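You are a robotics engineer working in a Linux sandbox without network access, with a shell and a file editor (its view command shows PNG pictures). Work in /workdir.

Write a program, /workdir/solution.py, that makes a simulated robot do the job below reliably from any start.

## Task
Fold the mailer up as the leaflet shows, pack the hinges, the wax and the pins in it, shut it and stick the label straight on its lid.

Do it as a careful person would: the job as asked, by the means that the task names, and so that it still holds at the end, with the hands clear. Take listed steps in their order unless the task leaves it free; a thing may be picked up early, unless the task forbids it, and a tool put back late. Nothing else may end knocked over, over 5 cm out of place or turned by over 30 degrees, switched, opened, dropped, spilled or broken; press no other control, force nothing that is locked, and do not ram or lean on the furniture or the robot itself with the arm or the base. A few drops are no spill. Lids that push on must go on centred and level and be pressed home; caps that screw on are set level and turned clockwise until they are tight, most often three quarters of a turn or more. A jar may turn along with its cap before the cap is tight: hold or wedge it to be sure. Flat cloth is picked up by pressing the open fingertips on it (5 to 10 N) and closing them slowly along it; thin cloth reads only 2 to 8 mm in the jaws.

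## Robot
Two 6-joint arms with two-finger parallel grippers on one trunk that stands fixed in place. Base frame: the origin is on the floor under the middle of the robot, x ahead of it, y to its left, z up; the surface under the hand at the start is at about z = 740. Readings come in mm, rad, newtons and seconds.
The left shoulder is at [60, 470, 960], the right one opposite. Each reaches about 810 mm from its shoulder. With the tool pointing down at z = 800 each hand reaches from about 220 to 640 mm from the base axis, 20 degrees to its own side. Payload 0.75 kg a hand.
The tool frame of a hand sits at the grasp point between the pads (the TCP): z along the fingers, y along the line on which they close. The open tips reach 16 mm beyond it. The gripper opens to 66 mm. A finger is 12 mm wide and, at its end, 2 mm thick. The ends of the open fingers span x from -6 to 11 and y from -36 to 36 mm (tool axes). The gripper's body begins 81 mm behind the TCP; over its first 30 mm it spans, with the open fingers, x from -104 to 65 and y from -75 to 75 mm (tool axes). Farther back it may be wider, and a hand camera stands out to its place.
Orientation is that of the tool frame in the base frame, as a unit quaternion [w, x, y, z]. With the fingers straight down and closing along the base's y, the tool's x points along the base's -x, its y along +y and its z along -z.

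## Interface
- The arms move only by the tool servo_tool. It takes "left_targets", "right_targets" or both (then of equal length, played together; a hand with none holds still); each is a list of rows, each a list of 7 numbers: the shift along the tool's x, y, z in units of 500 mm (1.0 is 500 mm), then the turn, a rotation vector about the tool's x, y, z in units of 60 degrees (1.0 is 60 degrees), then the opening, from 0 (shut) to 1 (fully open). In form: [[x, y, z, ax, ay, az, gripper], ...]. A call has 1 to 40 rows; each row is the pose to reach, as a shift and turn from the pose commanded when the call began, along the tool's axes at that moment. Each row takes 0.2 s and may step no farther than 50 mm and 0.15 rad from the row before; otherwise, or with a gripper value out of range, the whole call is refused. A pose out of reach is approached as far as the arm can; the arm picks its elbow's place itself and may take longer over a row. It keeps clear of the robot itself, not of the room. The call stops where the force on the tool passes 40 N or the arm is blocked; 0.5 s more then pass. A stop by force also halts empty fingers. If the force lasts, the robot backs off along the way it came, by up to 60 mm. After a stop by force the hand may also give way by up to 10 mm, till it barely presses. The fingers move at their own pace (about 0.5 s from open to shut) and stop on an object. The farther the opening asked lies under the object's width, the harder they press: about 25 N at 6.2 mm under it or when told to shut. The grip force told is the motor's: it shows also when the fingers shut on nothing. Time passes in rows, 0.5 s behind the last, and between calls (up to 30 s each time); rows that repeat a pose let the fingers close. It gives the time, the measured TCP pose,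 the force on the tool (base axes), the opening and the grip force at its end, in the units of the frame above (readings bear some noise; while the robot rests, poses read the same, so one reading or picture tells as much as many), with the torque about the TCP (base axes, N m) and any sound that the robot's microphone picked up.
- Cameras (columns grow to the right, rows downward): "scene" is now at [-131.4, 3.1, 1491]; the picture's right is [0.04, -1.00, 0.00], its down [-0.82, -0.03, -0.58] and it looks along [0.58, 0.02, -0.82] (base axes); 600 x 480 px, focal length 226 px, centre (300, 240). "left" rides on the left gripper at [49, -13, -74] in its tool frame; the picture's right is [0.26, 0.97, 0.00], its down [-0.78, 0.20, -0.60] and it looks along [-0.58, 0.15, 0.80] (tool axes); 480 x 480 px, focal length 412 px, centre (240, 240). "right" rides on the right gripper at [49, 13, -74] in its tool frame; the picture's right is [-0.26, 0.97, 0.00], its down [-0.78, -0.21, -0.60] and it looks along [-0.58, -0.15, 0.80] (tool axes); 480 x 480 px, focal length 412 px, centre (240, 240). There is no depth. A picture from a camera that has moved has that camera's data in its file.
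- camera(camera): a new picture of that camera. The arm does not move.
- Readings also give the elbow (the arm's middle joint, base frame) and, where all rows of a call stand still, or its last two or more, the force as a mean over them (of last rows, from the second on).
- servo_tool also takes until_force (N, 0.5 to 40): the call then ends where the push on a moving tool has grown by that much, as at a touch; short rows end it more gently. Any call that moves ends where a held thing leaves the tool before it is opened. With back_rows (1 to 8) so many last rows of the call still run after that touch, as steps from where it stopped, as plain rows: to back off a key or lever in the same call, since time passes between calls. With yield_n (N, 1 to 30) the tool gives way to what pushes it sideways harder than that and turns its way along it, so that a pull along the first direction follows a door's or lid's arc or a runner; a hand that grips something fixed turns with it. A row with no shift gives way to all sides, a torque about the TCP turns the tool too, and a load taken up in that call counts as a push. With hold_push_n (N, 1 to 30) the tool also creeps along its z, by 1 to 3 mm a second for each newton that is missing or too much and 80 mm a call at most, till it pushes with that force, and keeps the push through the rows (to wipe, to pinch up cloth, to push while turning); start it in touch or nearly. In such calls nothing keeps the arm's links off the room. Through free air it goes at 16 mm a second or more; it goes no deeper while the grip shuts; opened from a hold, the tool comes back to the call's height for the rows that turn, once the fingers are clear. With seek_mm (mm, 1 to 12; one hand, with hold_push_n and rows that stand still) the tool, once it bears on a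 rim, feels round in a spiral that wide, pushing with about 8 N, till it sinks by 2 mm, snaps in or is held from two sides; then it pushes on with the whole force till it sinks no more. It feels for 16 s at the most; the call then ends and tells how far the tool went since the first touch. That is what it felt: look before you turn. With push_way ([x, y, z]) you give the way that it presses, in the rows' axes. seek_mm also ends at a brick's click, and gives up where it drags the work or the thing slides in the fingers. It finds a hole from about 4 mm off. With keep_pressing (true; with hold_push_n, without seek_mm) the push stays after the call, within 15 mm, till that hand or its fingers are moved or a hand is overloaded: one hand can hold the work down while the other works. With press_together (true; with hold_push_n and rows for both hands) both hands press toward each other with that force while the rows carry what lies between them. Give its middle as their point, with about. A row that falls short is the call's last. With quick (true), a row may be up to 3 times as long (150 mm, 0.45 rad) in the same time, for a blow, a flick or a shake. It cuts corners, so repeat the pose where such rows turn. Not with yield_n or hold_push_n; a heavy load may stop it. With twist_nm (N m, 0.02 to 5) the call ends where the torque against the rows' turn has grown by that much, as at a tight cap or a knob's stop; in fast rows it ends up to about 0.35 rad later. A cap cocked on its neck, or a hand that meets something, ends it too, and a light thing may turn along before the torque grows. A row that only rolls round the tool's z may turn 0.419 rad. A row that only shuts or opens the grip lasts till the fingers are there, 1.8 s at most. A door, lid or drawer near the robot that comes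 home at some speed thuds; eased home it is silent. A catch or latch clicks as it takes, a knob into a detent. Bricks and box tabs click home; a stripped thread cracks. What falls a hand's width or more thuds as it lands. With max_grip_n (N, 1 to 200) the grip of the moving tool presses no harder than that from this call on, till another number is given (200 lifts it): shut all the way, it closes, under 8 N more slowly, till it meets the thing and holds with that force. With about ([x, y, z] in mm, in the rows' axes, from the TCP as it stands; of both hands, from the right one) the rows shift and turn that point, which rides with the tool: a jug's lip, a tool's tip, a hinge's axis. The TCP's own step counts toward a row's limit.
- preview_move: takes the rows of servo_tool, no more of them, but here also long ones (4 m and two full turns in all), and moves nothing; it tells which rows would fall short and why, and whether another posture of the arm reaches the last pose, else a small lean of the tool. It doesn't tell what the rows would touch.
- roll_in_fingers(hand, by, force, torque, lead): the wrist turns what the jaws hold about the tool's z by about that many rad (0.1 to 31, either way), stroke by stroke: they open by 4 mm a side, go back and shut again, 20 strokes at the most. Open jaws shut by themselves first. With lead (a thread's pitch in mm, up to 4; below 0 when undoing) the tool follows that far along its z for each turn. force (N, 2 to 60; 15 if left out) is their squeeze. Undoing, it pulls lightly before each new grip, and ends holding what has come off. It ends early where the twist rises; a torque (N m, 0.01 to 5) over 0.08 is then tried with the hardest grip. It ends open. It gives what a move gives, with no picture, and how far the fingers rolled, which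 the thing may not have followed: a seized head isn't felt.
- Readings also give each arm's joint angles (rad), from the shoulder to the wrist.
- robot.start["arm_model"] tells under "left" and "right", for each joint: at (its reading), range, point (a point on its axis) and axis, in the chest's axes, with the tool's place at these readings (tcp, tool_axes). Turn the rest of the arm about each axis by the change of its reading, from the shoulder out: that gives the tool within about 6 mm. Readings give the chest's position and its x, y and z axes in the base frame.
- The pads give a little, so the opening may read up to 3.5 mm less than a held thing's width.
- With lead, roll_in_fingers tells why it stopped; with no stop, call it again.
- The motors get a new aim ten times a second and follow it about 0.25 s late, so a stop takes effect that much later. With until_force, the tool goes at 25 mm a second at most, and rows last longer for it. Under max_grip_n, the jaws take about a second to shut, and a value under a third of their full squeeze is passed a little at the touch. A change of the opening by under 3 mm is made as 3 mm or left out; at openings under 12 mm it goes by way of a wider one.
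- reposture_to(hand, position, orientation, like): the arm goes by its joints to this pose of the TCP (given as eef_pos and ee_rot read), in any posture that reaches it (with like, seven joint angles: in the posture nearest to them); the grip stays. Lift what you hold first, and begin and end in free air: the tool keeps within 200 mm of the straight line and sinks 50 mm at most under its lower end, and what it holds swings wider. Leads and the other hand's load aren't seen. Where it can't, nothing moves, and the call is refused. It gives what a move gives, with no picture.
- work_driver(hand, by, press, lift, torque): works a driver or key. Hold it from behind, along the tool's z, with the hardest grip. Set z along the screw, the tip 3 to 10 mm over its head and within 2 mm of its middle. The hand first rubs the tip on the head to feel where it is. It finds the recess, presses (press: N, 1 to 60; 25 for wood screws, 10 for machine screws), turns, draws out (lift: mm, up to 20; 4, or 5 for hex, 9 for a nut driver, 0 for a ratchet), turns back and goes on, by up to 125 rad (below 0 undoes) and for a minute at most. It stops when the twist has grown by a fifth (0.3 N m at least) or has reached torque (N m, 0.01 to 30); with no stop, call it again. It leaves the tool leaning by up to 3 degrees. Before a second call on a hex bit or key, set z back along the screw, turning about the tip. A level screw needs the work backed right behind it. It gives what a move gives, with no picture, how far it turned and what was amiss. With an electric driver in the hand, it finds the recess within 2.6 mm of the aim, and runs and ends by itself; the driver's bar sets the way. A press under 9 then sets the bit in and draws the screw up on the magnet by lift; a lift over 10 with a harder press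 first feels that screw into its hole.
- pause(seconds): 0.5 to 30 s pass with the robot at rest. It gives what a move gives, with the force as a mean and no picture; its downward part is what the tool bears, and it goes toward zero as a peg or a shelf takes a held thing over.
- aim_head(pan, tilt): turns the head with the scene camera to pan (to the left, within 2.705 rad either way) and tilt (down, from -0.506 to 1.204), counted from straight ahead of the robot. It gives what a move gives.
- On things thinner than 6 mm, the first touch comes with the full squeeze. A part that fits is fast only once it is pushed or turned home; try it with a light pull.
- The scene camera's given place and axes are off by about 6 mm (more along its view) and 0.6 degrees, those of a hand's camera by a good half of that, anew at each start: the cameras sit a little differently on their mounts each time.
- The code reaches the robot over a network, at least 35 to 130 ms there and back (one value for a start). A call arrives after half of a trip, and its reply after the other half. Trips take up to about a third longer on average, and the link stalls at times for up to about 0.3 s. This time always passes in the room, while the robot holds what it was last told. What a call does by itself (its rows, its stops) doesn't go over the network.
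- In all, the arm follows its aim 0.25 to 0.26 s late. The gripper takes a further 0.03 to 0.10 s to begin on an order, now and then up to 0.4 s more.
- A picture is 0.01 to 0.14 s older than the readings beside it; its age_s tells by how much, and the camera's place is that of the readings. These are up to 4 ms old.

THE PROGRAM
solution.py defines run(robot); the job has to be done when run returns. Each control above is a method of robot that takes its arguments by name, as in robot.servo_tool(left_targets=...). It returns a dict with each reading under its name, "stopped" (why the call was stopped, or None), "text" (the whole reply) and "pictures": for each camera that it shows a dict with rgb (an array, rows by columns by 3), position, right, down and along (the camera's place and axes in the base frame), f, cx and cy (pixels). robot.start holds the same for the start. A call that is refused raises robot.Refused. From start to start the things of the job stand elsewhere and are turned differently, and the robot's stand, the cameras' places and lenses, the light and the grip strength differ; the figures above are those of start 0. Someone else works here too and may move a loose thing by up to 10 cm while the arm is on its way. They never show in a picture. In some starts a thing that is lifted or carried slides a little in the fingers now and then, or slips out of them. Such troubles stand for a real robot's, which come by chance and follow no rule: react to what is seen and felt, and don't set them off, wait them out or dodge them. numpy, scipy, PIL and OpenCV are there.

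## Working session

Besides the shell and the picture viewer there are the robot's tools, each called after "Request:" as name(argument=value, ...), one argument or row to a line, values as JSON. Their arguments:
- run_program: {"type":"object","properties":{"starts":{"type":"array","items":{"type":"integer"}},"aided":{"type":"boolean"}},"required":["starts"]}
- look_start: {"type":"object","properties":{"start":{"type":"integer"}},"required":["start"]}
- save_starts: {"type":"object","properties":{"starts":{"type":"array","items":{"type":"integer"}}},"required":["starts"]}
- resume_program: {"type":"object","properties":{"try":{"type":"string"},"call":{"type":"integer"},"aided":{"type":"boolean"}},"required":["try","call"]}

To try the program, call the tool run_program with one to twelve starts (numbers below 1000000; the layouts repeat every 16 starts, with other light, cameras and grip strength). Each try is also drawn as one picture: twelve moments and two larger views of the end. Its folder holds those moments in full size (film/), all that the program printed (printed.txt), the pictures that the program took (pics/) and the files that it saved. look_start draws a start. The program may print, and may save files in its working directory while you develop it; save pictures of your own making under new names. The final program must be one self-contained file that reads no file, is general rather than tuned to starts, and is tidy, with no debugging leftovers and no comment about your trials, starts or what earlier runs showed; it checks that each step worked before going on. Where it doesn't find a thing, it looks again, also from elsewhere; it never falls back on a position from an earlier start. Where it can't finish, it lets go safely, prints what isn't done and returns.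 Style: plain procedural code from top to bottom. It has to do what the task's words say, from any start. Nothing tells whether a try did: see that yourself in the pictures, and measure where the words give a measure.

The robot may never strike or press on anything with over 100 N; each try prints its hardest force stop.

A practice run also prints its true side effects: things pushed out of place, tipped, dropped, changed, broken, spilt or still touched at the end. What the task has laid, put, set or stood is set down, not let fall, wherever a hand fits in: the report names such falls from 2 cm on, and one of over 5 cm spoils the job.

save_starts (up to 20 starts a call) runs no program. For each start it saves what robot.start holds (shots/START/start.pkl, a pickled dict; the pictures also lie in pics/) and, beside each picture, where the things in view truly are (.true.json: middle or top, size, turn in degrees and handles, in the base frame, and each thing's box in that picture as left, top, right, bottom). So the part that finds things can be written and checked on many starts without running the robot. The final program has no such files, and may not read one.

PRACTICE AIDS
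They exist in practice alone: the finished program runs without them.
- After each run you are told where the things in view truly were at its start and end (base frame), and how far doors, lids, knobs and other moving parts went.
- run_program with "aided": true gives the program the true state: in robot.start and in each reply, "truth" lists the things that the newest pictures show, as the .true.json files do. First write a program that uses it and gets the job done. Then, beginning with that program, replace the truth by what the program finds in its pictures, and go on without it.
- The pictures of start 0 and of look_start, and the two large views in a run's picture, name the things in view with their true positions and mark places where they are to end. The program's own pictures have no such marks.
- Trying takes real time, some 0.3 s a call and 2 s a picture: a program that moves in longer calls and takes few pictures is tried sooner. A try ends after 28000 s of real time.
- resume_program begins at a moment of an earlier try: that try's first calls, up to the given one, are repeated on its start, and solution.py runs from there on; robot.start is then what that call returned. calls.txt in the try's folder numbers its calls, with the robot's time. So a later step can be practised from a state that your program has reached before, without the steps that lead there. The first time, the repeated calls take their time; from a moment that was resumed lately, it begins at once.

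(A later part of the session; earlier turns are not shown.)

```bash
cd /workdir; cat dev/p8_fold.py dev/dbg.py
```

```text
def with_push(point, push):
    return (*point[:3], np.asarray(push, float), point[4])


def with_grip(point, width):
    return (*point[:2], width / 66, *point[3:])


def shifted(point, shift):
    return (point[0] + shift, *point[1:])


def press_on(h, point, force=12):
    travel(h, shifted(point, 60 * UP), shifted(point, 10 * UP))
    settle(h)
    move(h, point, with_push(point, -force * UP), step=5)


def lift_off(h, height=90):
    """Takes the push off where the hand has got to, and lifts it."""
    p, R = true_fk(h, joints(h))
    move(h, at(p + 4 * UP, R, np.zeros(3)), at(p + height * UP, R, np.zeros(3)), step=20)


def slide(path):
    """Slides the mailer along the path, as far as one hold of one hand will take it."""
    path, standing = np.vstack([here(), path[1:]]), S['box']['front'] > 60
    spins = np.sign(np.round(wrap(np.diff(path[:, 2], prepend=path[0, 2])) / 0.2))
    holds = [(0, wall_grips())] if standing else [(0, hold_ways([(u, -8, -90, 80, (0, 180)) for u in (-28, 0, 28)], 66)), (1, turning_holds(1)), (-1, turning_holds(-1))]
    best = (0,)
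    for sense, ways in holds:
        count = np.argmax(np.r_[(spins != 0) & (spins != sense) & (not standing), True])
        for h in HANDS:
            for way in ways:
                points = [room(way, dict(S['box'], x=x, y=y, yaw=yaw))[0] for x, y, yaw in path[:count]]
                p, R = np.array([point[0] for point in points]), np.array([point[1] for point in points])
                strains = [strain(h, p[:n + 1], R[:n + 1]) for n in range(count)]
                n = sum(s < 0.97 for s in strains)
                best = max(best, (n, -abs(sense) - strains[n - 1], h, points[:n]), key=lambda option: option[:2])
    if best[0] < 2:
        raise Failed('no hand can slide the mailer on')
    n, _, h, points = best
    park(other(h))
    if standing:
        travel(h, with_grip(shifted(points[0], -45 * points[0][1][:, 2]), 36), with_grip(points[0], 36))
        settle(h)
        jaws(h, 0, 15)
        move(h, *points[1:], step=12)
        settle(h)
        jaws(h, 36)
    else:
        press_on(h, points[0], 16)
        pulls = [b[0] - a[0] for a, b in zip(points, points[1:])]
        move(h, *[with_push(point, 8 * pull / max(np.linalg.norm(pull), 8) - 16 * UP) for point, pull in zip(points[1:], pulls)], step=9)
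    brief(h, 'slid %d/%d' % (n, len(path)))
    lift_off(h)
    S['box'].update(zip(('x', 'y', 'yaw'), path[n - 1]))
    locate(h)
    return n == len(path)


def bring(jobs):
    """Sees to it that the mailer lies where the first of the jobs can be done."""
    there = True
    for _ in range(10):
        if job_strain(jobs[0], here())[0] < (0.93 if there else 0.6):
            return choose(jobs[0])
        for h in HANDS:
            park(h)
        map_things(look('scene'))
        path = route(jobs)
        print('route', len(path), path[-1] * [1, 1, 57.3])
        there = len(path) < 2 or slide(path)
    raise Failed('the mailer could not be brought to a place for the next step')


def pinch_up(h, way):
    """Pinches a flat flap's edge against the card, and tips the hand so that the edge lifts and stays a little raised."""
    (p, R0, _, _, tip), _, (_, R1, _, _, _) = room(way)
    foot, spin, sag = p + R0 @ tip, logm(R0.T @ R1) / 38, S['sag'][h]

    def tipped(degrees, width, grip, force=20):
        return at(foot, R0 @ expm(spin * degrees), tip * [1, width / 66, 1], grip / 66, -force * UP)

    park(other(h))
    travel(h, shifted(tipped(0, 66, 66, 0), 8 * UP))
    settle(h)
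    move(h, tipped(0, 66, 66, 0), tipped(0, 66, 66), step=4, max_grip_n=10)
    S['sag'][h] = sag + (joints(h) - S['aim'][h]) * [0, 0, 0, 1, 0, 0]
    for _ in range(4):
        move(h, tipped(0, 63, 53))
        if S['reply'][h + '_gripper_force'] > 7:
            break
    w = S['reply'][h + '_gripper_width'] + 1.5
    move(h, *[tipped(a, w, w - 8) for a in (1, 2, 3, 4, 6, 9, 13, 17)], tipped(23, w - 1, w - 8), tipped(38, w - 2, w - 8, 16))
    held = S['reply'][h + '_gripper_force'] > 2.5
    wait(6 if held else 0.5)
    brief(h, 'pinch')
    move(h, tipped(38, w - 2, w + 2, 6))
    S['sag'][h] = sag
    lift_off(h, 60)
    return held


def stroke(h, points, most=0, show=0):
    """Follows the way points, and pushes harder, up to a force, till the last one is reached."""
    move(h, *points[:len(points) - show], step=9) if show < len(points) else None
    for k, p in enumerate(points[max(len(points) - show, 0):]):
        move(h, p, step=9); truth(); brief(h, k, p[4])
    p, R, _, push, tip = points[-1]
    force = np.linalg.norm(push)
    while force < most:
        short = unit(push) @ (p + R @ tip - where(h, tip))
        if short < 1:
            break
        give = np.sum((unit(push) @ jacobian(h, S['aim'][h], tip)[:3]) ** 2 / STIFFNESS) / 1000
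        force = min(force + max(1.3 * short / give, most / 10), most)
        move(h, with_push(points[-1], unit(push) * force))
    truth(); brief(h, 'end %.1f N' % force, tip)


def take_up(jobs):
    """Brings the mailer to its place. The other hand holds the floor down, and the working hand goes to the beginning of its way."""
    h, way, holder = bring(jobs)
    points, holder = room(way), room(holder)
    park(h)
    press_on(other(h), holder[0])
    travel(h, shifted(points[0], 15 * UP), points[0])
    settle(h)
    return h, points, holder


def draw_back(h, *points):
    move(h, *[with_push(point, (0, 0, 0)) for point in points], step=15)
    park(h)
    lift_off(other(h))
    truth(); print(state())


def fold_back():
    """Folds the back wall well past upright, since card springs back; the holding hand meanwhile bends the lid out of the way."""
    h, points, holder = take_up([back_job(), front_job()])
    stroke(h, points[1:9])
    wait(6)
    stroke(h, points[9:], 18)
    move(other(h), with_push(holder[1], -12 * UP), step=8)
    truth(); brief(other(h), 'tipped')
    wait(8)
    draw_back(h, points[16], points[13], points[12])


def fold_front():
    h, points, _ = take_up([front_job()])
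    stroke(h, points[1:], 18)
    wait(8)
    draw_back(h, points[7], points[5])


def fold_ear(ear):
    h, points, _ = take_up([ear_job(ear), ear_job('front ear' + ear[-1])])
    stroke(h, points[1:], 6, show=SHOW)
    wait(8)
    draw_back(h, points[6], points[5], points[3])


def roll_side(end):
    h, points, _ = take_up([roll_job(end)])
    stroke(h, points[1:], show=10)
    print(jaws(h, 0, 15)); truth(); brief(h, 'squeezed')
    jaws(h, 30); truth(); brief(h, 'open')
    draw_back(h, shifted(with_grip(points[-1], 30), 60 * UP))
import pickle
np.set_printoptions(precision=1, suppress=True, linewidth=200)
NAMES = {'front wall': 'front', 'back wall': 'back', 'lid': 'lid', 'tuck flap': 'tuck'}
for a_, b_ in (('left ', '-'), ('right ', '+')):
    NAMES.update({a_ + k: v + b_ for k, v in {'front ear': 'front ear', 'back ear': 'back ear', 'outer wall': 'outer', 'wall top': 'top', 'inner wall': 'inner', 'lid wing': 'wing'}.items()})
def note(reply):
    S.setdefault('T', {}).update({t['name']: t for t in reply.get('truth', [])})
    if reply.get('truth'): S['fresh'] = {t['name'] for t in reply['truth']}
def true_box():
    T = S['T']; box = {k: T['mailer ' + n]['now'] if 'mailer ' + n in T else S['box'][k] for n, k in NAMES.items()}
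    m = T.get('mailer')
    if m: box.update(x=m['centre'][0], y=m['centre'][1], yaw=np.radians(m['yaw']), tilt=m['tilt'])
    return box
def sync():
    S['box'].update({k: v for k, v in true_box().items() if k in PANELS})
def truth(cam='scene'):
    S['robot'].camera(camera=cam); sync()
def state():
    b = true_box()
    return '(%.0f %.0f %.0f t%d) ' % (b['x'], b['y'], np.degrees(b['yaw']), b.get('tilt', 0)) + ' '.join('%s%s%.0f' % (k.replace('front ', 'f').replace('back ', 'b'), ':' if k in [NAMES.get(n[7:]) for n in S.get('fresh', [])] else '?', b[k]) for k in PANELS if abs(b[k]) > 2.5 and (k in S.get('only', PANELS)))
def brief(h, tag='', pt=TIP):
    p, R = aimed(h); M = rot_z(S['box']['yaw'])
    print(tag, h[0], 'e', np.round(M.T @ (where(h, pt) - p - R @ pt)).astype(int), 'F', np.round(M.T @ np.array(S['reply'][h + '_force'])).astype(int), 'g', round(S['reply'][h + '_gripper_width']), round(S['reply'][h + '_gripper_force']), state())
class Counted:
    def __init__(self, robot, n): self.robot, self.n, self.start, self.Refused = robot, n, robot.start, robot.Refused
    def __getattr__(self, name):
        def call(**k):
            self.n += 1
            r = getattr(self.robot, name)(**k)
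            note(r)
            snd = [x for x in r['text'].split('\n') if 'sound' in x or 'click' in x or 'heard' in x]
            if snd: print('SOUND', snd, r.get('sound'))
            return r
        return call
def mark(name):
    pickle.dump((S['robot'].n, {k: v for k, v in S.items() if k not in ('robot', 'reply')}), open('mark_%s.pkl' % name, 'wb')); print('MARK', name, S['robot'].n)
def restore(robot, run, name):
    import glob
    n, s = pickle.load(open(glob.glob('/workdir/runs/%03d_*/mark_%s.pkl' % (run, name))[0], 'rb'))
    S.update(s, robot=Counted(robot, n), reply=robot.start); S.setdefault('unsure', set())
def find_item(name):
    t = S['T'][name]; return np.array([*t['centre'][:2], np.radians(t['yaw'])])
```

```bash
cd /workdir; cat dev/p1_kin.py dev/p5_plan.py; ls runs/058_start7 runs/058_start7/film runs/058_start7/pics | head -100
```

```text
import numpy as np
import cv2
from scipy.ndimage import map_coordinates
from scipy.optimize import least_squares
from scipy.spatial.transform import Rotation as Rot

HANDS = ('left', 'right')
SIDE = {'left': 1, 'right': -1}
TABLE = 740.0
UP = np.array([0.0, 0.0, 1.0])
DOWN = np.diag([-1.0, 1.0, -1.0])
JOINTS = [0, 1, 3, 4, 5, 6]
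STIFFNESS = np.array([50.0, 265.0, 227.0, 14.0, 40.0, 10.0])
TIP = np.array([2.0, 0.0, 16.0])
BODY = np.array([(x, y, z) for xs, ys, zs in (((-18, 25), (-76, 76), (-100, -76)), ((62,), (-25, 25), (-92, -74)), ((-108,), (-28, 28), (-138, -98)), ((-25, 29), (-58, 58), (-48,)))
                 for x in xs for y in ys for z in zs], float)
S = {}


class Failed(Exception):
    pass


class Bumped(Exception):
    pass


def unit(v):
    v = np.asarray(v, float)
    return v / np.linalg.norm(v)


def expm(v):
    return cv2.Rodrigues(np.asarray(v, float))[0]


def logm(R):
    return Rot.from_matrix(R).as_rotvec()


def turn(axis, degrees):
    return expm(unit(axis) * np.radians(degrees))


def rot_y(a):
    c, s, R = np.cos(a), np.sin(a), np.zeros(np.shape(a) + (3, 3))
    R[..., 1, 1], R[..., 0, 0], R[..., 2, 2], R[..., 0, 2], R[..., 2, 0] = 1, c, c, s, -s
    return R


def rot_z(a):
    c, s, R = np.cos(a), np.sin(a), np.zeros(np.shape(a) + (3, 3))
    R[..., 2, 2], R[..., 0, 0], R[..., 1, 1], R[..., 1, 0], R[..., 0, 1] = 1, c, c, s, -s
    return R


def wrap(a, period=2 * np.pi):
    return (a + period / 2) % period - period / 2


def frame(z, x_hint):
    z = unit(z)
    x = unit(np.asarray(x_hint, float) - z * np.dot(x_hint, z))
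    return np.array([x, np.cross(z, x), z]).T


def shoulder(h):
    return np.array([60.0, 470.0 * SIDE[h], 960.0])


def fk(h, q):
    s = -SIDE[h]
    upper = rot_z(s * q[0]) @ rot_y(q[1])
    fore = upper @ rot_y(q[2])
    R = fore @ rot_z(s * q[3]) @ rot_y(q[4]) @ rot_z(s * q[5])
    return shoulder(h) + upper @ [59.55, 0, 300] + 300 * fore[:, 2] + 200 * R[:, 2], R


def ik(h, p, R, like=None):
    """Joint angles for one pose or an array of poses; with like, the solution nearest to those angles."""
    s = -SIDE[h]
    x, y, z = np.moveaxis(p - 200 * R[..., 2] - shoulder(h), -1, 0)
    upper, crank = np.hypot(59.55, 300), np.arctan2(59.55, 300)
    bend = np.arccos(np.clip((x * x + y * y + z * z - upper ** 2 - 300 ** 2) / (600 * upper), -1, 1))
    waist = np.arctan2(y, x)
    lean = np.arctan2(np.hypot(x, y), z) - np.arctan2(300 * np.sin(bend), upper + 300 * np.cos(bend)) - crank
    W = (rot_z(waist) @ rot_y(lean + bend + crank)).swapaxes(-1, -2) @ R
    a, b, c = np.arctan2(W[..., 1, 2], W[..., 0, 2]), np.arccos(np.clip(W[..., 2, 2], -1, 1)), np.arctan2(W[..., 2, 1], -W[..., 2, 0])
    q = np.stack([s * waist, lean, bend + crank, s * a, b, s * c], -1)
    if like is None:
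        return q
    both = [q, q * [1, 1, 1, 1, -1, 1] + [0, 0, 0, np.pi, 0, np.pi]]
    return min((like + wrap(x - like) for x in both), key=lambda x: np.abs(x - like).sum())


def true_fk(h, q, cal=None):
    """The tool's real pose at these joint readings; cal holds joint zeros, shoulder and camera mount errors."""
    cal = S['cal'][h] if cal is None else cal
    p, R = fk(h, q + cal[:6])
    B = expm(cal[9:12])
    return B @ (p - shoulder(h)) + shoulder(h) + cal[6:9], B @ R


def true_ik(h, p, R, like=None):
    cal = S['cal'][h]
    B = expm(cal[9:12])
    near = None if like is None else like + cal[:6]
    return ik(h, B.T @ (p - shoulder(h) - cal[6:9]) + shoulder(h), B.T @ R, near) - cal[:6]


def read_pose(reply, h):
    w, x, y, z = reply[h + '_ee_rot']
    return np.array(reply[h + '_eef_pos'], float), Rot.from_quat([x, y, z, w]).as_matrix()


def joints(h, reply=None):
    reply = S['reply'] if reply is None else reply
    return ik(h, *read_pose(reply, h), np.array(reply[h + '_joint angles'])[JOINTS])


def where(h, point=TIP):
    p, R = true_fk(h, joints(h))
    return p + R @ point


def jacobian(h, q, point=np.zeros(3)):
    """How a point of the tool moves (mm) and the tool turns for each joint's radian."""
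    s = -SIDE[h]
    upper = rot_z(s * q[0]) @ rot_y(q[1])
    fore = upper @ rot_y(q[2])
    rolled = fore @ rot_z(s * q[3])
    p, R = fk(h, q)
    elbow, wrist = shoulder(h) + upper @ [59.55, 0, 300], p - 200 * R[:, 2]
    axes = np.array([s * UP, upper[:, 1], upper[:, 1], s * fore[:, 2], rolled[:, 1], s * R[:, 2]])
    pivots = np.array([shoulder(h), shoulder(h), elbow, wrist, wrist, wrist])
    return np.vstack([np.cross(axes, p + R @ point - pivots).T, axes.T])

def lean(azimuth, elevation, roll, tilt=0.0):
    """The tool with its body toward an azimuth, at an elevation; roll 0 has the camera on top; tilt tips it toward the mailer's front."""
    back, e = rot_z(np.radians(azimuth))[:, 0], np.radians(elevation)
    return turn([1, 0, 0], tilt) @ frame(-np.cos(e) * back - np.sin(e) * UP, np.cos(e) * UP - np.sin(e) * back) @ rot_z(np.radians(roll))


def room(points, box=None):
    """Way points given in the mailer's frame (from the middle of its floor's card), as way points of the room."""
    M, origin = placed('floor', box)
    return [(origin + M @ p, M @ R, grip, M @ push, tool_point) for p, R, grip, push, tool_point in points]


def height_at(points, heights):
    column, row = np.moveaxis(np.round(cells(points)).astype(int), -1, 0)
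    return heights[np.clip(row, 0, heights.shape[0] - 1), np.clip(column, 0, heights.shape[1] - 1)]


def strain(h, p, R, load=0.0, heights=True):
    """For runs of poses (along the last axis): how near they come to the arm's limits. Under 1 they are in easy reach and clear of things."""
    q = ik(h, p, R) - S['cal'][h][:6]
    wrist = p - 200 * R[..., 2] - shoulder(h)
    over = [(np.hypot(wrist[..., 0], wrist[..., 1]) - 500) / (80 + 0.25 * np.minimum(wrist[..., 2] + 15, 0)), (np.linalg.norm(wrist, axis=-1) - 530) / 60,
            (q[..., 2] - 2.3) / 0.5, (np.abs(q[..., 3]) - 1.5) / 1.2, (q[..., 4] - 1.6) / 0.45, (0.8 - q[..., 4]) / 0.55, (np.abs(q[..., 5]) - 2.2) / 0.65]
    over.append(load * np.abs(np.cross(wrist, R[..., 2])[..., 2]) / np.hypot(wrist[..., 0], wrist[..., 1]) / 8)
    body = p[..., None, :] + np.vstack([BODY, TIP]) @ R.swapaxes(-1, -2)
    things = height_at(body, S['heights'])
    things = things * (heights | (things > 40))
    hits = ((things > 0) & (body[..., 2] < TABLE + things + 8)) | ((body[..., 0] < 200) & (body[..., 2] < 858))
    worst = np.maximum(np.max(over, 0), 9 * hits.any(-1)).max(-1)
    return np.maximum(worst, 9 * (np.abs(np.diff(q, axis=-2)) > 2.5).any((-1, -2)))


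def strain_at(h, points, places):
    """The strain of way points in the mailer's frame, with the mailer at each of the places (x, y, yaw)."""
    M, origin = rot_z(places[:, 2])[:, None], np.c_[places[:, :2], np.full(len(places), TABLE + 1.5)][:, None]
    p, R = np.array([point[0] for point in points]), np.array([point[1] for point in points])
    return strain(h, origin + (M @ p[..., None])[..., 0], M @ R, np.array([20.0 * (point[3][2] < -15) for point in points]))


def here():
    return np.array([[S['box'][k] for k in ('x', 'y', 'yaw')]])


def other(h):
    return HANDS[h == 'left']


def best_ways(job, places):
    """A job lists, for the working hand and then for the helping one, the ways it could go. Gives, for each working hand, the strains of all ways."""
    return {h: [np.array([strain_at(hand, way, places) for way in ways]) for hand, ways in zip((h, other(h)), job)] for h in HANDS}


def job_strain(job, places):
    return np.min([np.max([part.min(0) for part in parts], 0) for parts in best_ways(job, places).values()], 0)


def choose(job):
    """The working hand and the easiest way for each hand, with the mailer where it is."""
    table = best_ways(job, here())
    h = min(HANDS, key=lambda hand: max(part.min() for part in table[hand]))
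    return [h] + [ways[part.argmin()] for ways, part in zip(job, table[h])]


GRID = np.stack(np.meshgrid(np.arange(245, 530, 15.0), np.arange(-105, 316, 15.0), np.radians(np.arange(-180, 180, 7.5)), indexing='ij'), -1)


def crowding(places):
    """For the mailer at each place: 0 where it is free, 1 where it would nudge a small box, more where it may not go."""
    points = rims(at_origin(S['box']))[0][::5]
    points = points @ rot_z(places[:, 2]).swapaxes(1, 2) + np.c_[places[:, :2], np.zeros(len(places))][:, None]
    things = height_at(points, S['heights'])
    things = np.where(points[..., 2] < TABLE + things + 8, things, 0).max(1)
    floor_edge = places[:, 0] - 98 * np.abs(np.cos(places[:, 2])) - 54 * np.abs(np.sin(places[:, 2]))
    return np.where((things > 40) | (points[..., 0] < np.where(points[..., 2] > TABLE + 60, 210, 140)).any(1) | (floor_edge < S['edge'] + 10), 100, things > 0)


def route(jobs):
    """A way over the table to a place where the first job, and if it can be the next ones too, can be done with ease."""
    places = GRID.reshape(-1, 3)
    toll = 1 + 12 * crowding(places).reshape(GRID.shape[:3])
    gap = GRID - here()[0]
    cost = np.where(np.hypot(np.hypot(gap[..., 0], gap[..., 1]) / 15, wrap(gap[..., 2]) / np.radians(7.5)) < 1.3, 0, np.inf)
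    steps = [step for step in np.ndindex(3, 3, 3) if step != (1, 1, 1)]
    for _ in range(60):
        padded = np.pad(np.pad(cost, ((1, 1), (1, 1), (0, 0)), constant_values=np.inf), ((0, 0), (0, 0), (1, 1)), 'wrap')
        options = [padded[i:, j:, k:][:cost.shape[0], :cost.shape[1], :cost.shape[2]] + toll * np.linalg.norm([i - 1, j - 1, k - 1]) for i, j, k in steps]
        cost = np.minimum(cost, np.min(options, 0))
    came = np.argmin(options, 0)
    open_places = np.flatnonzero((toll.ravel() < 100) & (cost.ravel() < 1000))
    first = job_strain(jobs[0], places[open_places])
    open_places, first = open_places[first < 1], first[first < 1]
    if not len(first):
        raise Failed('there is no free place on the table for the next step')
    score, going = cost.ravel()[open_places] * 0.5 + 10 * (toll.ravel()[open_places] > 1) + 40 * first ** 2, np.ones(len(first), bool)
    for job in jobs[1:]:
        going &= job_strain(job, places[open_places]) < 0.8
        score -= 10 * going
    node, path = np.array(np.unravel_index(open_places[score.argmin()], cost.shape)), []
    while not path or cost[last] > 0:
        last = tuple(node)
        path.insert(0, GRID[last])
        node = (node + steps[came[last]] - 1) % cost.shape


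runs/058_start7:
calls.txt
film
film.png
mark_brought.pkl
mark_in.pkl
mark_over.pkl
pics
printed.txt
solution.py

runs/058_start7/film:
00_1024s.png
01_1040s.png
02_1109s.png
03_1118s.png
04_1119s.png
05_1121s.png
06_1129s.png
07_1131s.png
08_1132s.png
09_1132s.png
10_1135s.png
11_1136s.png

runs/058_start7/pics:
480_scene.json
480_scene.png
482_scene.json
482_scene.png
497_left.json
497_left.png
499_left.json
499_left.png
512_scene.json
512_scene.png
514_scene.json
514_scene.png
516_scene.json
516_scene.png
517_scene.json
517_scene.png
525_scene.json
525_scene.png
527_scene.json
527_scene.png
529_scene.json
529_scene.png
531_scene.json
531_scene.png
532_scene.json
532_scene.png
534_scene.json
534_scene.png
536_scene.json
536_scene.png
```

```bash
cd /workdir; cat runs/058_start7/printed.txt; cat dev/clr.py dev/c4.py dev/off.py dev/mont.py dev/hd.sh
```

```text
route 22 [440. 135.  90.]
slid 22/22 l e [-1  0 -1] F [-1 -7  1] g 36 0 (440 133 90 t0) front:84 back:80 lid:-37 fear-:82 bear-:83 inner-?16
seen [0.  2.1 0.2] 127 0.68 0.39
seen [0.4 1.7 0.2] 174 0.72 0.48
MARK brought 440
0 r e [ 3  4 -3] F [-4  3  6] g 0 25 (441 134 91 t0) front:83 back:80 lid?-37 fear-:90 bear-:90 outer-:90 top-:25 inner-:44
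1 r e [-2  5 -9] F [0 2 6] g 0 25 (441 134 91 t0) front:83 back:80 lid?-37 fear-:90 bear-:89 outer-:83 top-:64 inner-:52
2 r e [ 2  4 -2] F [-2  0 15] g 0 24 (441 134 91 t0) front:83 back:81 lid?-37 fear-:90 bear-:100 outer-:88 top-:68 inner-:44
end 11.5 N r e [ 2  4 -2] F [-2  0 15] g 0 24 (441 134 91 t0) front:83 back:81 lid?-37 fear-:90 bear-:100 outer-:88 top-:68 inner-:43
MARK over 457
0 l e [-1  0  0] F [4 4 3] g 0 23 (441 134 91 t0) front:83 back:82 lid:-37 fear-:90 bear-:90 outer-:88 top-:83 inner-:48
1 l e [-1  0 -1] F [7 4 5] g 0 23 (441 134 90 t0) front:83 back:82 lid:-37 fear-:89 bear-:89 outer-:88 top-:84 inner-:66
2 l e [-5  1  1] F [7 6 4] g 0 23 (447 130 87 t0) front:83 back:83 lid:-37 fear-:89 bear-:90 outer-:89 top-:85 inner-:80
3 l e [-4 -1  4] F [9 2 3] g 0 23 (459 122 79 t0) front:83 back:83 lid:-37 fear-:89 bear-:89 outer-:89 top-:86 inner-:79
end 5.0 N l e [-4 -1  4] F [9 2 3] g 0 23 (459 122 79 t0) front:83 back:83 lid:-37 fear-:89 bear-:89 outer-:89 top-:86 inner-:79
MARK in 472
press 17 r e [ 2  5 -4] F [ 0 -4 22] g 0 25 (460 120 77 t0) front:83 back:83 lid:-37 fear-:89 bear-:89 outer-:89 top-:86 inner-:79
press 23 r e [ 1  6 -5] F [-2 -2 32] g 0 25 (461 120 77 t1) front:83 back:83 lid:-37 fear-:89 bear-:89 outer-:89 top-:86 inner-:79
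STOP stopped in row 2 (right hand): the force on the tool passed its limit at 44 N (the readings are from after the stop); the commanded pose is now the measured one []
Traceback (most recent call last):
  File "solution.py", line 1169, in run
    move(h, with_push(points[-1], -f * UP + 5 * inward), step=5); truth(); brief(h, 'press %d' % f)
    ~~~~^^^^^^^^^^^^^^^^^^^^^^^^^^^^^^^^^^^^^^^^^^^^^^^^^^^^^^^^
  File "solution.py", line 220, in move
    return play(h, trace(h, points, step), **options)
  File "solution.py", line 203, in play
    return halted(h, reply)
  File "solution.py", line 215, in halted
    raise Bumped(reply['stopped'])
<run_path>.Bumped: stopped in row 2 (right hand): the force on the tool passed its limit at 44 N (the readings are from after the stop); the commanded pose is now the measured one
exec(open('/workdir/dev/off.py').read())
from scipy.spatial import ConvexHull
from functools import lru_cache
def blk(xs, ys, zs): return [(x, y, z) for x in xs for y in ys for z in zs]
@lru_cache(None)
def pieces(w):
    P = {}
    for s in (1, -1):
        P['f%+d' % s] = blk((-3, 8), (s * w, s * (w + 2)), (16,)) + blk((-21, 24), (s * (w + 4), s * (w + 22)), (-38,)) + blk((-25, 29), (s * (w + 6), s * (w + 26)), (-54,)) + blk((-18, 22), (s * (w + 6), s * (w + 26)), (-76,))
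    P.update(rail=blk((-18, 27), (-76, 76), (-101, -76)), cam=blk((25, 62), (-22, 22), (-95, -73)), d405=blk((-108, -40), (-28, 28), (-138, -98)), motor=blk((-38, 20), (-30, 30), (-230, -100)))
    return {k: (np.array(v, float), np.unique(np.round(ConvexHull(v).equations, 6), axis=0)) for k, v in P.items()}
def fill(shape, step=4):
    sh = np.array(shape, np.float32); g = np.stack(np.meshgrid(*[np.arange(a, b, step) for a, b in zip(sh.min(0), sh.max(0))]), -1).reshape(-1, 2)
    g = g[[cv2.pointPolygonTest(sh, tuple(map(float, p)), False) > 0 for p in g]]
    e = np.vstack([a + (b - a) * np.linspace(0, 1, int(np.linalg.norm(b - a) / 3) + 2)[:, None] for a, b in zip(sh, np.roll(sh, -1, 0))])
    return np.c_[np.vstack([g, e]), np.zeros(len(g) + len(e))]
FILL = {k: fill(s, 6) for k, s in SHAPES.items()}
def mk(**a):
    b = dict({k: 0.0 for k in PANELS}, x=0., y=0., yaw=0.)
    for k, v in a.items():
        k = {'bear': 'back ear', 'fear': 'front ear'}.get(k.rstrip('pm_'), k) if k[:4] in ('bear', 'fear') and len(k) == 4 else k
        for name in PANELS:
            key = name.replace('back ', 'b').replace('front ', 'f').replace('+', 'P').replace('-', 'M')
            if k in (name, key, key.rstrip('PM'), name.rstrip('+-')): b[name] = float(v)
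    return b
def cloud(box):
    pts, own = [], []
    for k in FILL:
        R, p = placed(k, box); pts.append(FILL[k] @ R.T + p - UP * (TABLE + 1.5)); own += [k] * len(FILL[k])
    return np.vstack(pts), np.array(own)
def hand_points(pt):
    out = []
    for k, (V, _) in pieces(round((pt[2] or 0) * 33)).items():
        I, J = np.triu_indices(len(V), 1); out.append((V[I, None] + (V[J] - V[I])[:, None] * np.linspace(0, 1, 5)[:, None]).reshape(-1, 3))
    return np.vstack(out) @ pt[1].T + pt[0]
def gaps(pt, cl, skip=(), near=22):
    """Sorted (gap, piece, panel); panels in skip are not counted near the tool point."""
    P, own = cl; X = (P - pt[0]) @ pt[1]
    keep = ~(np.isin(own, skip) & (np.linalg.norm(X - pt[4], axis=1) < near)); X, own = X[keep], own[keep]
    out = []
    for k, (V, E) in pieces(round((pt[2] or 0) * 33)).items():
        d = (X @ E[:, :3].T + E[:, 3]).max(1) - 1.5
        for _ in range(2):
            i = d.argmin(); out.append((round(float(d[i])), k, str(own[i]))); d = np.where(own == own[i], 1e3, d)
        if k[0] != 'f': out.append((round(float((V @ pt[1].T + pt[0])[:, 2].min() + 1.5)), k, 'table'))
    return sorted(out)
def hands_gap(a, b):
    X = hand_points(a); return gaps(b, (X, np.array(['hand'] * len(X))))
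def show(tag, g, under=10): print(tag, [x for x in g if x[0] < under])
exec(open('/workdir/dev/clr.py').read())
begin(Fake(7)); S['heights'] = np.zeros(MAP_X.shape, np.float32); S['edge'] = 220
S['box'] = mk(front=86, back=86, lid=-32, tuck=20, fear=90, bear=90, inner=18)
out, ins = roll_job('-')
own = ('inner-', 'top-', 'outer-')
b0 = mk(front=86, back=86, lid=-32, tuck=20, fear=90, bear=90, outerM=90, topM=40, innerM=70, outerP=90, topP=90, innerP=90); cl = cloud(b0)
for w in out:
    for k, p in enumerate(w):
        g = [x for x in gaps(p, cl) if x[2] not in own and not (x[1][0] == 'f' and 'ear-' in x[2])][:2]
        low = p[0] + p[1] @ pad(p[1], -UP, p[2] * 66)
        print(k, np.round(p[0] + p[1] @ p[4]), np.round(low), g, hands_gap(p, ins[0][0])[0]) if k % 2 == 0 or k > 16 else 0
for w in ins:
    for k, p in enumerate(w):
        print(k, [x for x in gaps(p, cl) if x[2] not in own and not (x[1][0] == 'f' and x[2] in ('floor', 'front ear-'))][:2], [hands_gap(p, o[j])[0] for o in out for j in (-2, -1)])
places = GRID.reshape(-1, 3)
for end in '-+':
    st = job_strain(roll_job(end), places); ok = (st < 0.9) & (crowding(places) < 1)
    print(end, ok.sum(), st.min(), np.unique(np.round(np.degrees(places[ok, 2]))), np.unique(places[ok, 0]), np.unique(places[ok, 1]))
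print(job_strain(roll_job('-'), np.array([[346, 53, np.radians(-106)]])), job_strain([square_ways()], np.array([[346, 53, np.radians(-106)]])))
import pickle, sys, time, json, glob
exec(open('/workdir/solution.py').read())
from PIL import Image
class Fake:
    Refused = Exception
    def __init__(s, n): s.start = pickle.load(open(f'/workdir/shots/{n}/start.pkl', 'rb')); s.pics = s.start['pictures']
    def camera(s, camera): return dict(s.start, pictures=s.pics)
def true_things(n): return {t['name']: t for c in ('left', 'right', 'scene') for t in json.load(open(f'/workdir/shots/{n}/pics/000_{c}.true.json'))['things']}
def fake_heights(n):
    begin(Fake(n)); T = S['T'] = true_things(n); m = T['mailer']
    S['box'] = dict({k: 0.0 for k in PANELS}, x=m['centre'][0], y=m['centre'][1], yaw=np.radians(m['yaw']))
    view = look('scene'); map_things(view); H = np.zeros(MAP_X.shape, np.float32)
    def put(c, size, yaw, h):
        P = np.array([(a * size[0] / 2, b * size[1] / 2, 0) for a, b in ((1, 1), (1, -1), (-1, -1), (-1, 1))]) @ rot_z(np.radians(yaw)).T + [c[0], c[1], 0]
        cv2.fillPoly(H, [np.round(cells(P)).astype(np.int32)], h)
    table, card = table_and_card(view)
    for k in ('hinges', 'wax', 'pins'): put(T[k]['centre'], T[k]['size'], T[k]['yaw'], T[k]['size'][2])
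    L = T['label']; d = rot_z(np.radians(L['yaw']))[:, 1]
    put(L['centre'] + 48 * d, (120, 118), L['yaw'], 76); put(L['centre'], (90, 70), L['yaw'], 76)
    white = cv2.morphologyEx(((from_above(view, view['light']) > 140) & ~table & ~card & (MAP_X > 560) & (H == 0)).astype(np.uint8), cv2.MORPH_OPEN, np.ones((3, 3)))
    k, lab, st, _ = cv2.connectedComponentsWithStats(white)
    for i in range(1, k):
        if st[i, 4] > 600:
            hull = cv2.convexHull(np.argwhere(lab == i)[:, ::-1].astype(np.int32)); cv2.fillPoly(H, [hull], 300)
            x0 = MAP_X[lab == i].min()
            if x0 < 800: H[(MAP_X > x0 + 10) & (MAP_Y > -50) & (MAP_Y < 300)] = 300
    S['heights'] = cv2.dilate(H, disk(2))
    return view
def draw(im, box, col):
    for k, sh in SHAPES.items():
        R, p = placed(k, box); cv2.polylines(im, [np.round(cells(np.c_[sh, np.zeros(len(sh))] @ R.T + p)).astype(np.int32)], True, col, 1)
def montage(tiles, cols=4, name='m.png'):
    while len(tiles) % cols: tiles.append(0 * tiles[0])
    Image.fromarray(np.vstack([np.hstack(tiles[i:i + cols]) for i in range(0, len(tiles), cols)])).save('/workdir/' + name)
import sys
from PIL import Image, ImageDraw
import glob, os
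# mont.py out cols scale flip files...
out=sys.argv[1]; cols=int(sys.argv[2]); sc=float(sys.argv[3]); flip=int(sys.argv[4]); fs=sys.argv[5:]
ims=[Image.open(f).convert('RGB') for f in fs]
ims=[im.rotate(180) if flip and 'scene' not in f else im for im,f in zip(ims,fs)]
ims=[im.resize((int(im.width*sc),int(im.height*sc)),Image.LANCZOS) for im in ims]
w=max(i.width for i in ims); h=max(i.height for i in ims)
W=Image.new('RGB',(w*cols,h*((len(ims)+cols-1)//cols)))
for i,im in enumerate(ims):
    d=ImageDraw.Draw(im); d.rectangle((0,0,90,12),fill=(0,0,0)); d.text((2,1),os.path.basename(fs[i])[:-4],fill=(255,255,0))
    W.paste(im,((i%cols)*w,(i//cols)*h))
W.save(out)
f=$(ls -d /workdir/runs/* | tail -1)/printed.txt; n=$(( $(stat -c %s $f) - 1400 )); [ $n -gt 0 ] && head -c $n $f | cut -c1-${1:-220}
```

View /workdir/runs/058_start7/film/11_1136s.png

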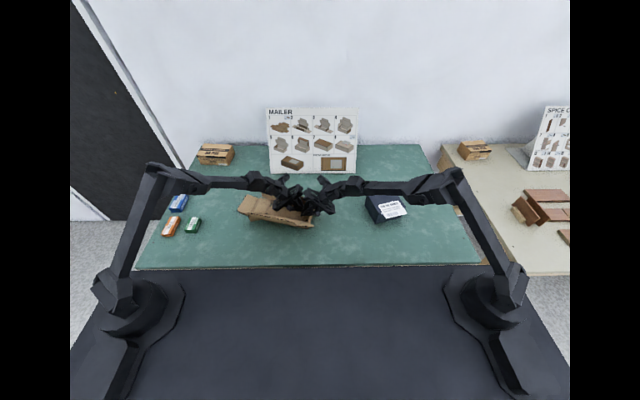

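```bash
cd /workdir; cat dev/p7_look.py; sed -n 1,204p dev/p4_see.py
```

```text
def viewpoints(h, targets, distances, lowest):
    """Reachable poses of a hand, clear of everything, from which its camera looks at one of the targets; with their joint angles."""
    draw, (offset, axes) = S['dice'].uniform, S['mount'][h]
    R = np.array([lean(draw(-180, 180), draw(48, 90), draw(-180, 180)) for _ in range(1500)])
    along = R @ axes[:, 2]
    p = np.array(targets)[S['dice'].integers(len(targets), size=len(R))] - along * draw(*distances, (len(R), 1)) - R @ offset
    body = p[:, None] + np.vstack([BODY, TIP]) @ R.swapaxes(1, 2)
    card = rims(S['box'])[0][::4]
    clear = np.linalg.norm(body[:, ::3, None] - card, axis=-1).min((1, 2)) > 55
    good = clear & (along[:, 2] < -np.sin(np.radians(lowest))) & (strain(h, p[:, None], R[:, None]) < 0.75) & (body[..., 2].min(1) > TABLE + 95) & (p[:, 1] * SIDE[h] > -170)
    return p[good], R[good], ik(h, p[good], R[good])


def look_from(h, p, R):
    travel(h, at(p, R, np.zeros(3), 1), height=None)
    return look(h)


def calibrate(h, count):
    """Looks at the flat blank from many postures, and learns from that where the hand and its camera really are."""
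    p, R, q = viewpoints(h, [spot('floor', u, v) for u in (-60, 0, 60) for v in (-20, 50, 120)], (230, 300), 48)
    if len(p) < count:
        raise Failed('the %s hand cannot get a good look at the mailer' % h)
    weighted, chosen = q * [2, 2, 2, 1.2, 1.5, 0.6], [int(np.argmin(R[:, 2] @ S['mount'][h][1][:, 2]))]
    while len(chosen) < count:
        chosen.append(int(np.linalg.norm(weighted[:, None] - weighted[chosen], axis=-1).min(1).argmax()))
    k, known = chosen[0], sum(fit['name'] == h for place in S['places'] for fit in place['fits'])
    while chosen:
        k = min(chosen, key=lambda i: np.abs(q[i] - q[k]).max())
        chosen.remove(k)
        view = look_from(h, p[k], R[k])
        box = S['box'] if known > 2 else dict(S['box'], **dict(zip(('x', 'y', 'yaw'), spot_mailer(view, S['box']['yaw'] + np.radians(np.arange(-12, 13, 3)))[1:])))
        fit = fit_view(view, box, (25, 15, 8, 4, 3, 3))
        print(h, 'view', fit and (fit['good'], round(fit['share'], 2)))
        if fit and fit['good'] > 60 and fit['share'] > 0.5:
            S['places'][-1]['fits'].append(fit)
            known += 1
            if known in (1, 2, 4, 7) or not chosen:
                adjust(True)
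    print('cal', adjust(True), np.degrees(S['cal'][h][:6]), S['cal'][h][6:9], S['cal'][h][12:15])


def locate(h=None):
    """Finds the mailer anew: roughly in the scene camera, then closely by a hand's camera from two sides."""
    box = S['box']
    h = h or HANDS[int(box['y'] < 0)]
    park(other(h))
    p, R, q = viewpoints(h, [spot('floor', 0, -10)], (270, 380), 58)
    new_place()
    cost = np.abs(q - S['aim'][h]).max(1)
    for _ in range(4):
        k = cost.argmin()
        cost += 4 * np.exp(-(np.linalg.norm(p - p[k], axis=1) / 90) ** 2)
        view = look_from(h, p[k], R[k])
        if not S['places'][-1]['fits']:
            score, box['x'], box['y'], box['yaw'] = spot_mailer(view, box['yaw'] + np.radians(np.arange(-24, 25, 3)))
        sync()
        fit = fit_view(view, box, (14, 8, 4, 3, 3))
        if fit and fit['good'] > 50 and fit['share'] > 0.4:
            S['places'][-1]['fits'].append(fit)
            rms = adjust(False)
            b = true_box(); print('seen', np.array([box['x'] - b['x'], box['y'] - b['y'], np.degrees(wrap(box['yaw'] - b['yaw']))]), fit['good'], round(fit['share'], 2), round(rms, 2))
            if len(S['places'][-1]['fits']) == 2:
                return
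    raise Failed('the mailer cannot be seen well enough')


PRIOR = {h: np.r_[np.radians([1, 0.7, 0.7, 3, 2, 4]), 5, 5, 3, np.radians([0.5] * 3), 2.5, 2.5, 4, np.radians([0.35] * 3)] for h in HANDS}
PRIOR['scene'] = np.r_[7, 7, 7, np.radians([0.6] * 3)]


def camera_pose(view, cal):
    if view['name'] == 'scene':
        return view['given'][0] + cal[:3], expm(cal[3:]) @ view['given'][1]
    p, R = true_fk(view['name'], view['joints'], cal)
    offset, axes = S['mount'][view['name']]
    return p + R @ (offset + cal[12:15]), R @ expm(cal[15:]) @ axes


def look(name):
    pic = S['robot'].camera(camera=name)['pictures'][name]
    rgb = cv2.GaussianBlur(np.asarray(pic['rgb'], np.float32), (0, 0), 0.7) + 4
    view = dict(name=name, rgb=rgb, red=np.log(rgb[..., 0] / rgb[..., 1]), light=rgb.mean(2), f=pic['f'], centre=np.array([pic['cx'], pic['cy']]) - 0.5,
                given=(np.array(pic['position']), pic_axes(pic)), joints=joints(name) if name in HANDS else None)
    view['eye'], view['axes'] = camera_pose(view, S['cal'][name])
    return view


def project(view, points):
    x = (points - view['eye']) @ view['axes']
    return x[..., :2] / np.maximum(x[..., 2:], 10) * view['f'] + view['centre']


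def sample(image, pixels, outside=np.nan):
    return map_coordinates(image, [pixels[..., 1], pixels[..., 0]], order=1, cval=outside)


def seen_from(view, box):
    """The same view with its camera given in the mailer's own frame."""
    M = rot_z(box['yaw'])
    return dict(view, eye=M.T @ (view['eye'] - [box['x'], box['y'], 0]), axes=M.T @ view['axes'])


def card_mask(view, box):
    mask = np.zeros(view['red'].shape, np.uint8)
    for panel, shape in SHAPES.items():
        R, p = placed(panel, box)
        for w in (-1.5, 0, 1.5):
            corners = project(view, np.c_[shape, np.full(len(shape), w)] @ R.T + p)
            cv2.fillPoly(mask, [np.round(np.clip(corners, -3000, 3000) * 16).astype(np.int32)], 1, shift=4)
    return mask


def silhouette(view, box):
    """Rim points that should stand out against the table: their numbers, the face that each is on, and the way out in the picture."""
    P, T, N = rims(box)
    x = project(view, P)
    t = project(view, P + T) - x
    n = t[:, ::-1] * [-1, 1] / (np.linalg.norm(t, axis=1, keepdims=True) + 1e-9)
    index, n = np.tile(np.arange(len(P)), 2), np.vstack([n, -n])
    face = 1.5 * np.sign(((project(view, P + N) - x)[index] * n).sum(1))[:, None]
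    x = project(view, P[index] + face * N[index])
    mask = card_mask(view, box).astype(np.float32)
    free = sum(sample(mask, x + d * n, 1) for d in (2, 4)) < 0.1
    return index[free], face[free], n[free]


def find_edges(view, x, n, reach):
    """Along each way out, the place within reach where brown card gives way to the green table."""
    steps = np.arange(-reach - 4, reach + 4.1, 0.5)
    line = x[:, None] + n[:, None] * steps[:, None]
    red, light = sample(view['red'], line), sample(view['light'], line)
    drop = red[:, 6:-10] - red[:, 10:-6]
    inside, outside = red[:, :-16], red[:, 16:]
    likely = (inside - outside > 0.2) & (inside > -0.02) & (inside < 0.42) & (outside < 0) & (np.minimum(light[:, :-16], light[:, 16:]) > 50)
    drop = np.where(likely, drop, 0)
    return x + n * steps[8 + drop.argmax(1)][:, None], drop.max(1) > 0.06


def fit_view(view, box, reaches, loose=()):
    """Moves the camera round the mailer, and turns the loose panels, till the outline lies on the picture's edges."""
    near, shape = seen_from(view, box), at_origin(box)
    for reach in reaches:
        index, face, n = silhouette(near, shape)
        P, _, N = rims(shape)
        target, found = find_edges(near, project(near, P[index] + face * N[index]), n, reach)
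        if found.sum() < 30:
            return None

        def changed(a):
            return (dict(near, eye=near['eye'] + a[:3], axes=expm(a[3:6] / 300) @ near['axes']),
                    dict(shape, **{panel: shape[panel] + da for panel, da in zip(loose, a[6:])}))

        def misses(a):
            moved, bent = changed(a)
            points, _, normals = rims(bent) if loose else (P, None, N)
            return np.r_[((project(moved, points[index] + face * normals[index]) - target) * n).sum(1)[found], a[:6] * 0.02, a[6:] * 0.2]

        fit = least_squares(misses, np.zeros(6 + len(loose)), loss='cauchy', f_scale=max(reach / 5, 0.7), max_nfev=12)
        near, shape = changed(fit.x)
    good = (np.abs(fit.fun[:found.sum()]) < 1.5).sum()
    spread = np.linalg.inv(fit.jac.T @ fit.jac + 1e-6 * np.eye(len(fit.x)))
    return dict(name=view['name'], joints=view['joints'], given=view['given'], eye=near['eye'], axes=near['axes'], good=good, share=good / len(index),
                weight=np.linalg.cholesky(np.linalg.inv(spread[:6, :6])).T / 5, angles={k: (shape[k], spread[6 + i, 6 + i] ** 0.5) for i, k in enumerate(loose)})


def disagreement(fit, cal, pose):
    eye, axes = camera_pose(fit, cal)
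    M = rot_z(pose[2])
    return fit['weight'] @ np.r_[M.T @ (eye - [pose[0], pose[1], 0]) - fit['eye'], logm(M.T @ axes @ fit['axes'].T) * 300]


def adjust(learn):
    """Finds the mailer's place from the views of it; with learn, also the errors of arms and cameras from all views so far."""
    places, names = S['places'] if learn else S['places'][-1:], list(PRIOR) if learn else []
    cuts = np.cumsum([len(PRIOR[name]) for name in names], dtype=int)

    def unpack(x):
        *errors, poses = np.split(x, cuts)
        return dict(S['cal'], **{name: e * PRIOR[name] for name, e in zip(names, errors)}), poses.reshape(-1, 3) / [1, 1, 100], errors

    def misses(x):
        cal, poses, errors = unpack(x)
        return np.concatenate([disagreement(fit, cal[fit['name']], pose) for place, pose in zip(places, poses) for fit in place['fits']] + errors)

    start = np.concatenate([S['cal'][name] / PRIOR[name] for name in names] + [place['pose'] * [1, 1, 100] for place in places])
    result = least_squares(misses, start, loss='soft_l1', max_nfev=15)
    S['cal'], poses, _ = unpack(result.x)
    for place, pose in zip(places, poses):
        place['pose'] = pose
    S['box'].update(x=poses[-1][0], y=poses[-1][1], yaw=poses[-1][2])
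    return np.sqrt(np.mean(result.fun ** 2))


def new_place():
    S['places'] = [place for place in S['places'] if place['fits']] + [dict(pose=np.array([S['box'][k] for k in ('x', 'y', 'yaw')]), fits=[])]


CELL = 4.0
MAP_X, MAP_Y = np.meshgrid(np.arange(0, 1000, CELL), np.arange(-640, 840, CELL), indexing='ij')


def cells(points):
    """Column and row in the map of the table for points of the room."""
    return (np.asarray(points)[..., 1::-1] - [MAP_Y[0, 0], MAP_X[0, 0]]) / CELL


def from_above(view, image, height=0.0):
    pixels = project(view, np.dstack([MAP_X, MAP_Y, np.full(MAP_X.shape, TABLE + height)])).astype(np.float32)
    return cv2.remap(image, pixels[..., 0], pixels[..., 1], cv2.INTER_LINEAR)


def tints(view):
    """Redness and blueness of each pixel, counted from the table's own green."""
    tint = np.log(view['rgb'][..., ::2] / view['rgb'][..., 1:2])
    above = from_above(view, tint)[(np.abs(MAP_X - 480) < 150) & (np.abs(MAP_Y - 130) < 450) & (from_above(view, view['light']) > 70)]
    green = above[above[:, 0] < -0.08]
    return np.moveaxis(tint - (np.median(green, 0) if len(green) > 50 else [-0.23, -0.05]), -1, 0)


def table_and_card(view):
    """Maps of where the bare table and where brown card are seen."""
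    red, blue, light = (from_above(view, image) for image in (*tints(view), view['light']))
    return (np.abs(red) < 0.1) & (np.abs(blue) < 0.12) & (light > 50), (red > 0.18) & (red < 0.55) & (blue < -0.04) & (blue > -0.4) & (light > 50)


def disk(radius):
    return cv2.getStructuringElement(cv2.MORPH_ELLIPSE, (2 * radius + 1, 2 * radius + 1))


def map_things(view):
    """The table's near edge, and a map of how high the things round the mailer stand: small boxes, the dark label feeder, tall things."""
    table, card = table_and_card(view)
    mailer = cv2.dilate(shadow(view, S['box']), disk(2)) > 0
    S['edge'] = MAP_X[np.argmax((table[:, 110:280].mean(1) > 0.3) & (MAP_X[:, 0] > 170)), 0]
    things = cv2.morphologyEx((~table & ~mailer & (MAP_X > S['edge'] + 15)).astype(np.uint8), cv2.MORPH_OPEN, disk(2))
    count, blobs, stats, _ = cv2.connectedComponentsWithStats(things)
    light, heights = from_above(view, view['light']), np.zeros(count, np.float32)
    for k in range(1, count):
        area, dark = stats[k, 4] * CELL ** 2, np.mean(light[blobs == k] < 0.6 * np.median(light[table]))
        heights[k] = 0 if area < 900 else 76 if 12000 < area < 60000 and dark > 0.45 else 26 if area < 25000 else 300
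    beside = (MAP_Y > 600) & (MAP_X < 640) & (heights[blobs] > 100)
    S['heights'] = cv2.dilate(heights[blobs] * ~beside, disk(2))


def shadow(view, box):
    """The map of the table that the mailer hides from the camera."""
    mask, eye = np.zeros(MAP_X.shape, np.uint8), view['eye']
    for panel, shape in SHAPES.items():
        R, p = placed(panel, box)
        rays = np.c_[shape, np.zeros(len(shape))] @ R.T + p - eye
        cv2.fillPoly(mask, [np.round(cells(eye + rays * (TABLE - eye[2]) / np.minimum(rays[:, 2:], -30)) * 16).astype(np.int32)], 1, shift=4)
    return mask


def spot_mailer(view, turns, within=130):
    """The place and turn, among those given, at which the mailer's outline covers most card and least table."""
    table, card = table_and_card(view)
    picture, best = card.astype(np.float32) - table, (-np.inf,)
    for yaw in turns:
        box = dict(S['box'], yaw=yaw)
        stamp = shadow(view, box).astype(np.float32)
        stamp = 2 * stamp - cv2.dilate(stamp, np.ones((9, 9)))
        x, y, w, h = cv2.boundingRect((stamp != 0).astype(np.uint8))
        scores = cv2.matchTemplate(picture, stamp[y:y + h, x:x + w], cv2.TM_CCORR)
        row, column = (np.indices(scores.shape) - [[[y]], [[x]]]) * CELL
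        k = np.unravel_index(np.where(np.hypot(row, column) < within, scores, -np.inf).argmax(), scores.shape)
        best = max(best, (scores[k] / np.abs(stamp).sum(), box['x'] + row[k], box['y'] + column[k], yaw))
    return best
```

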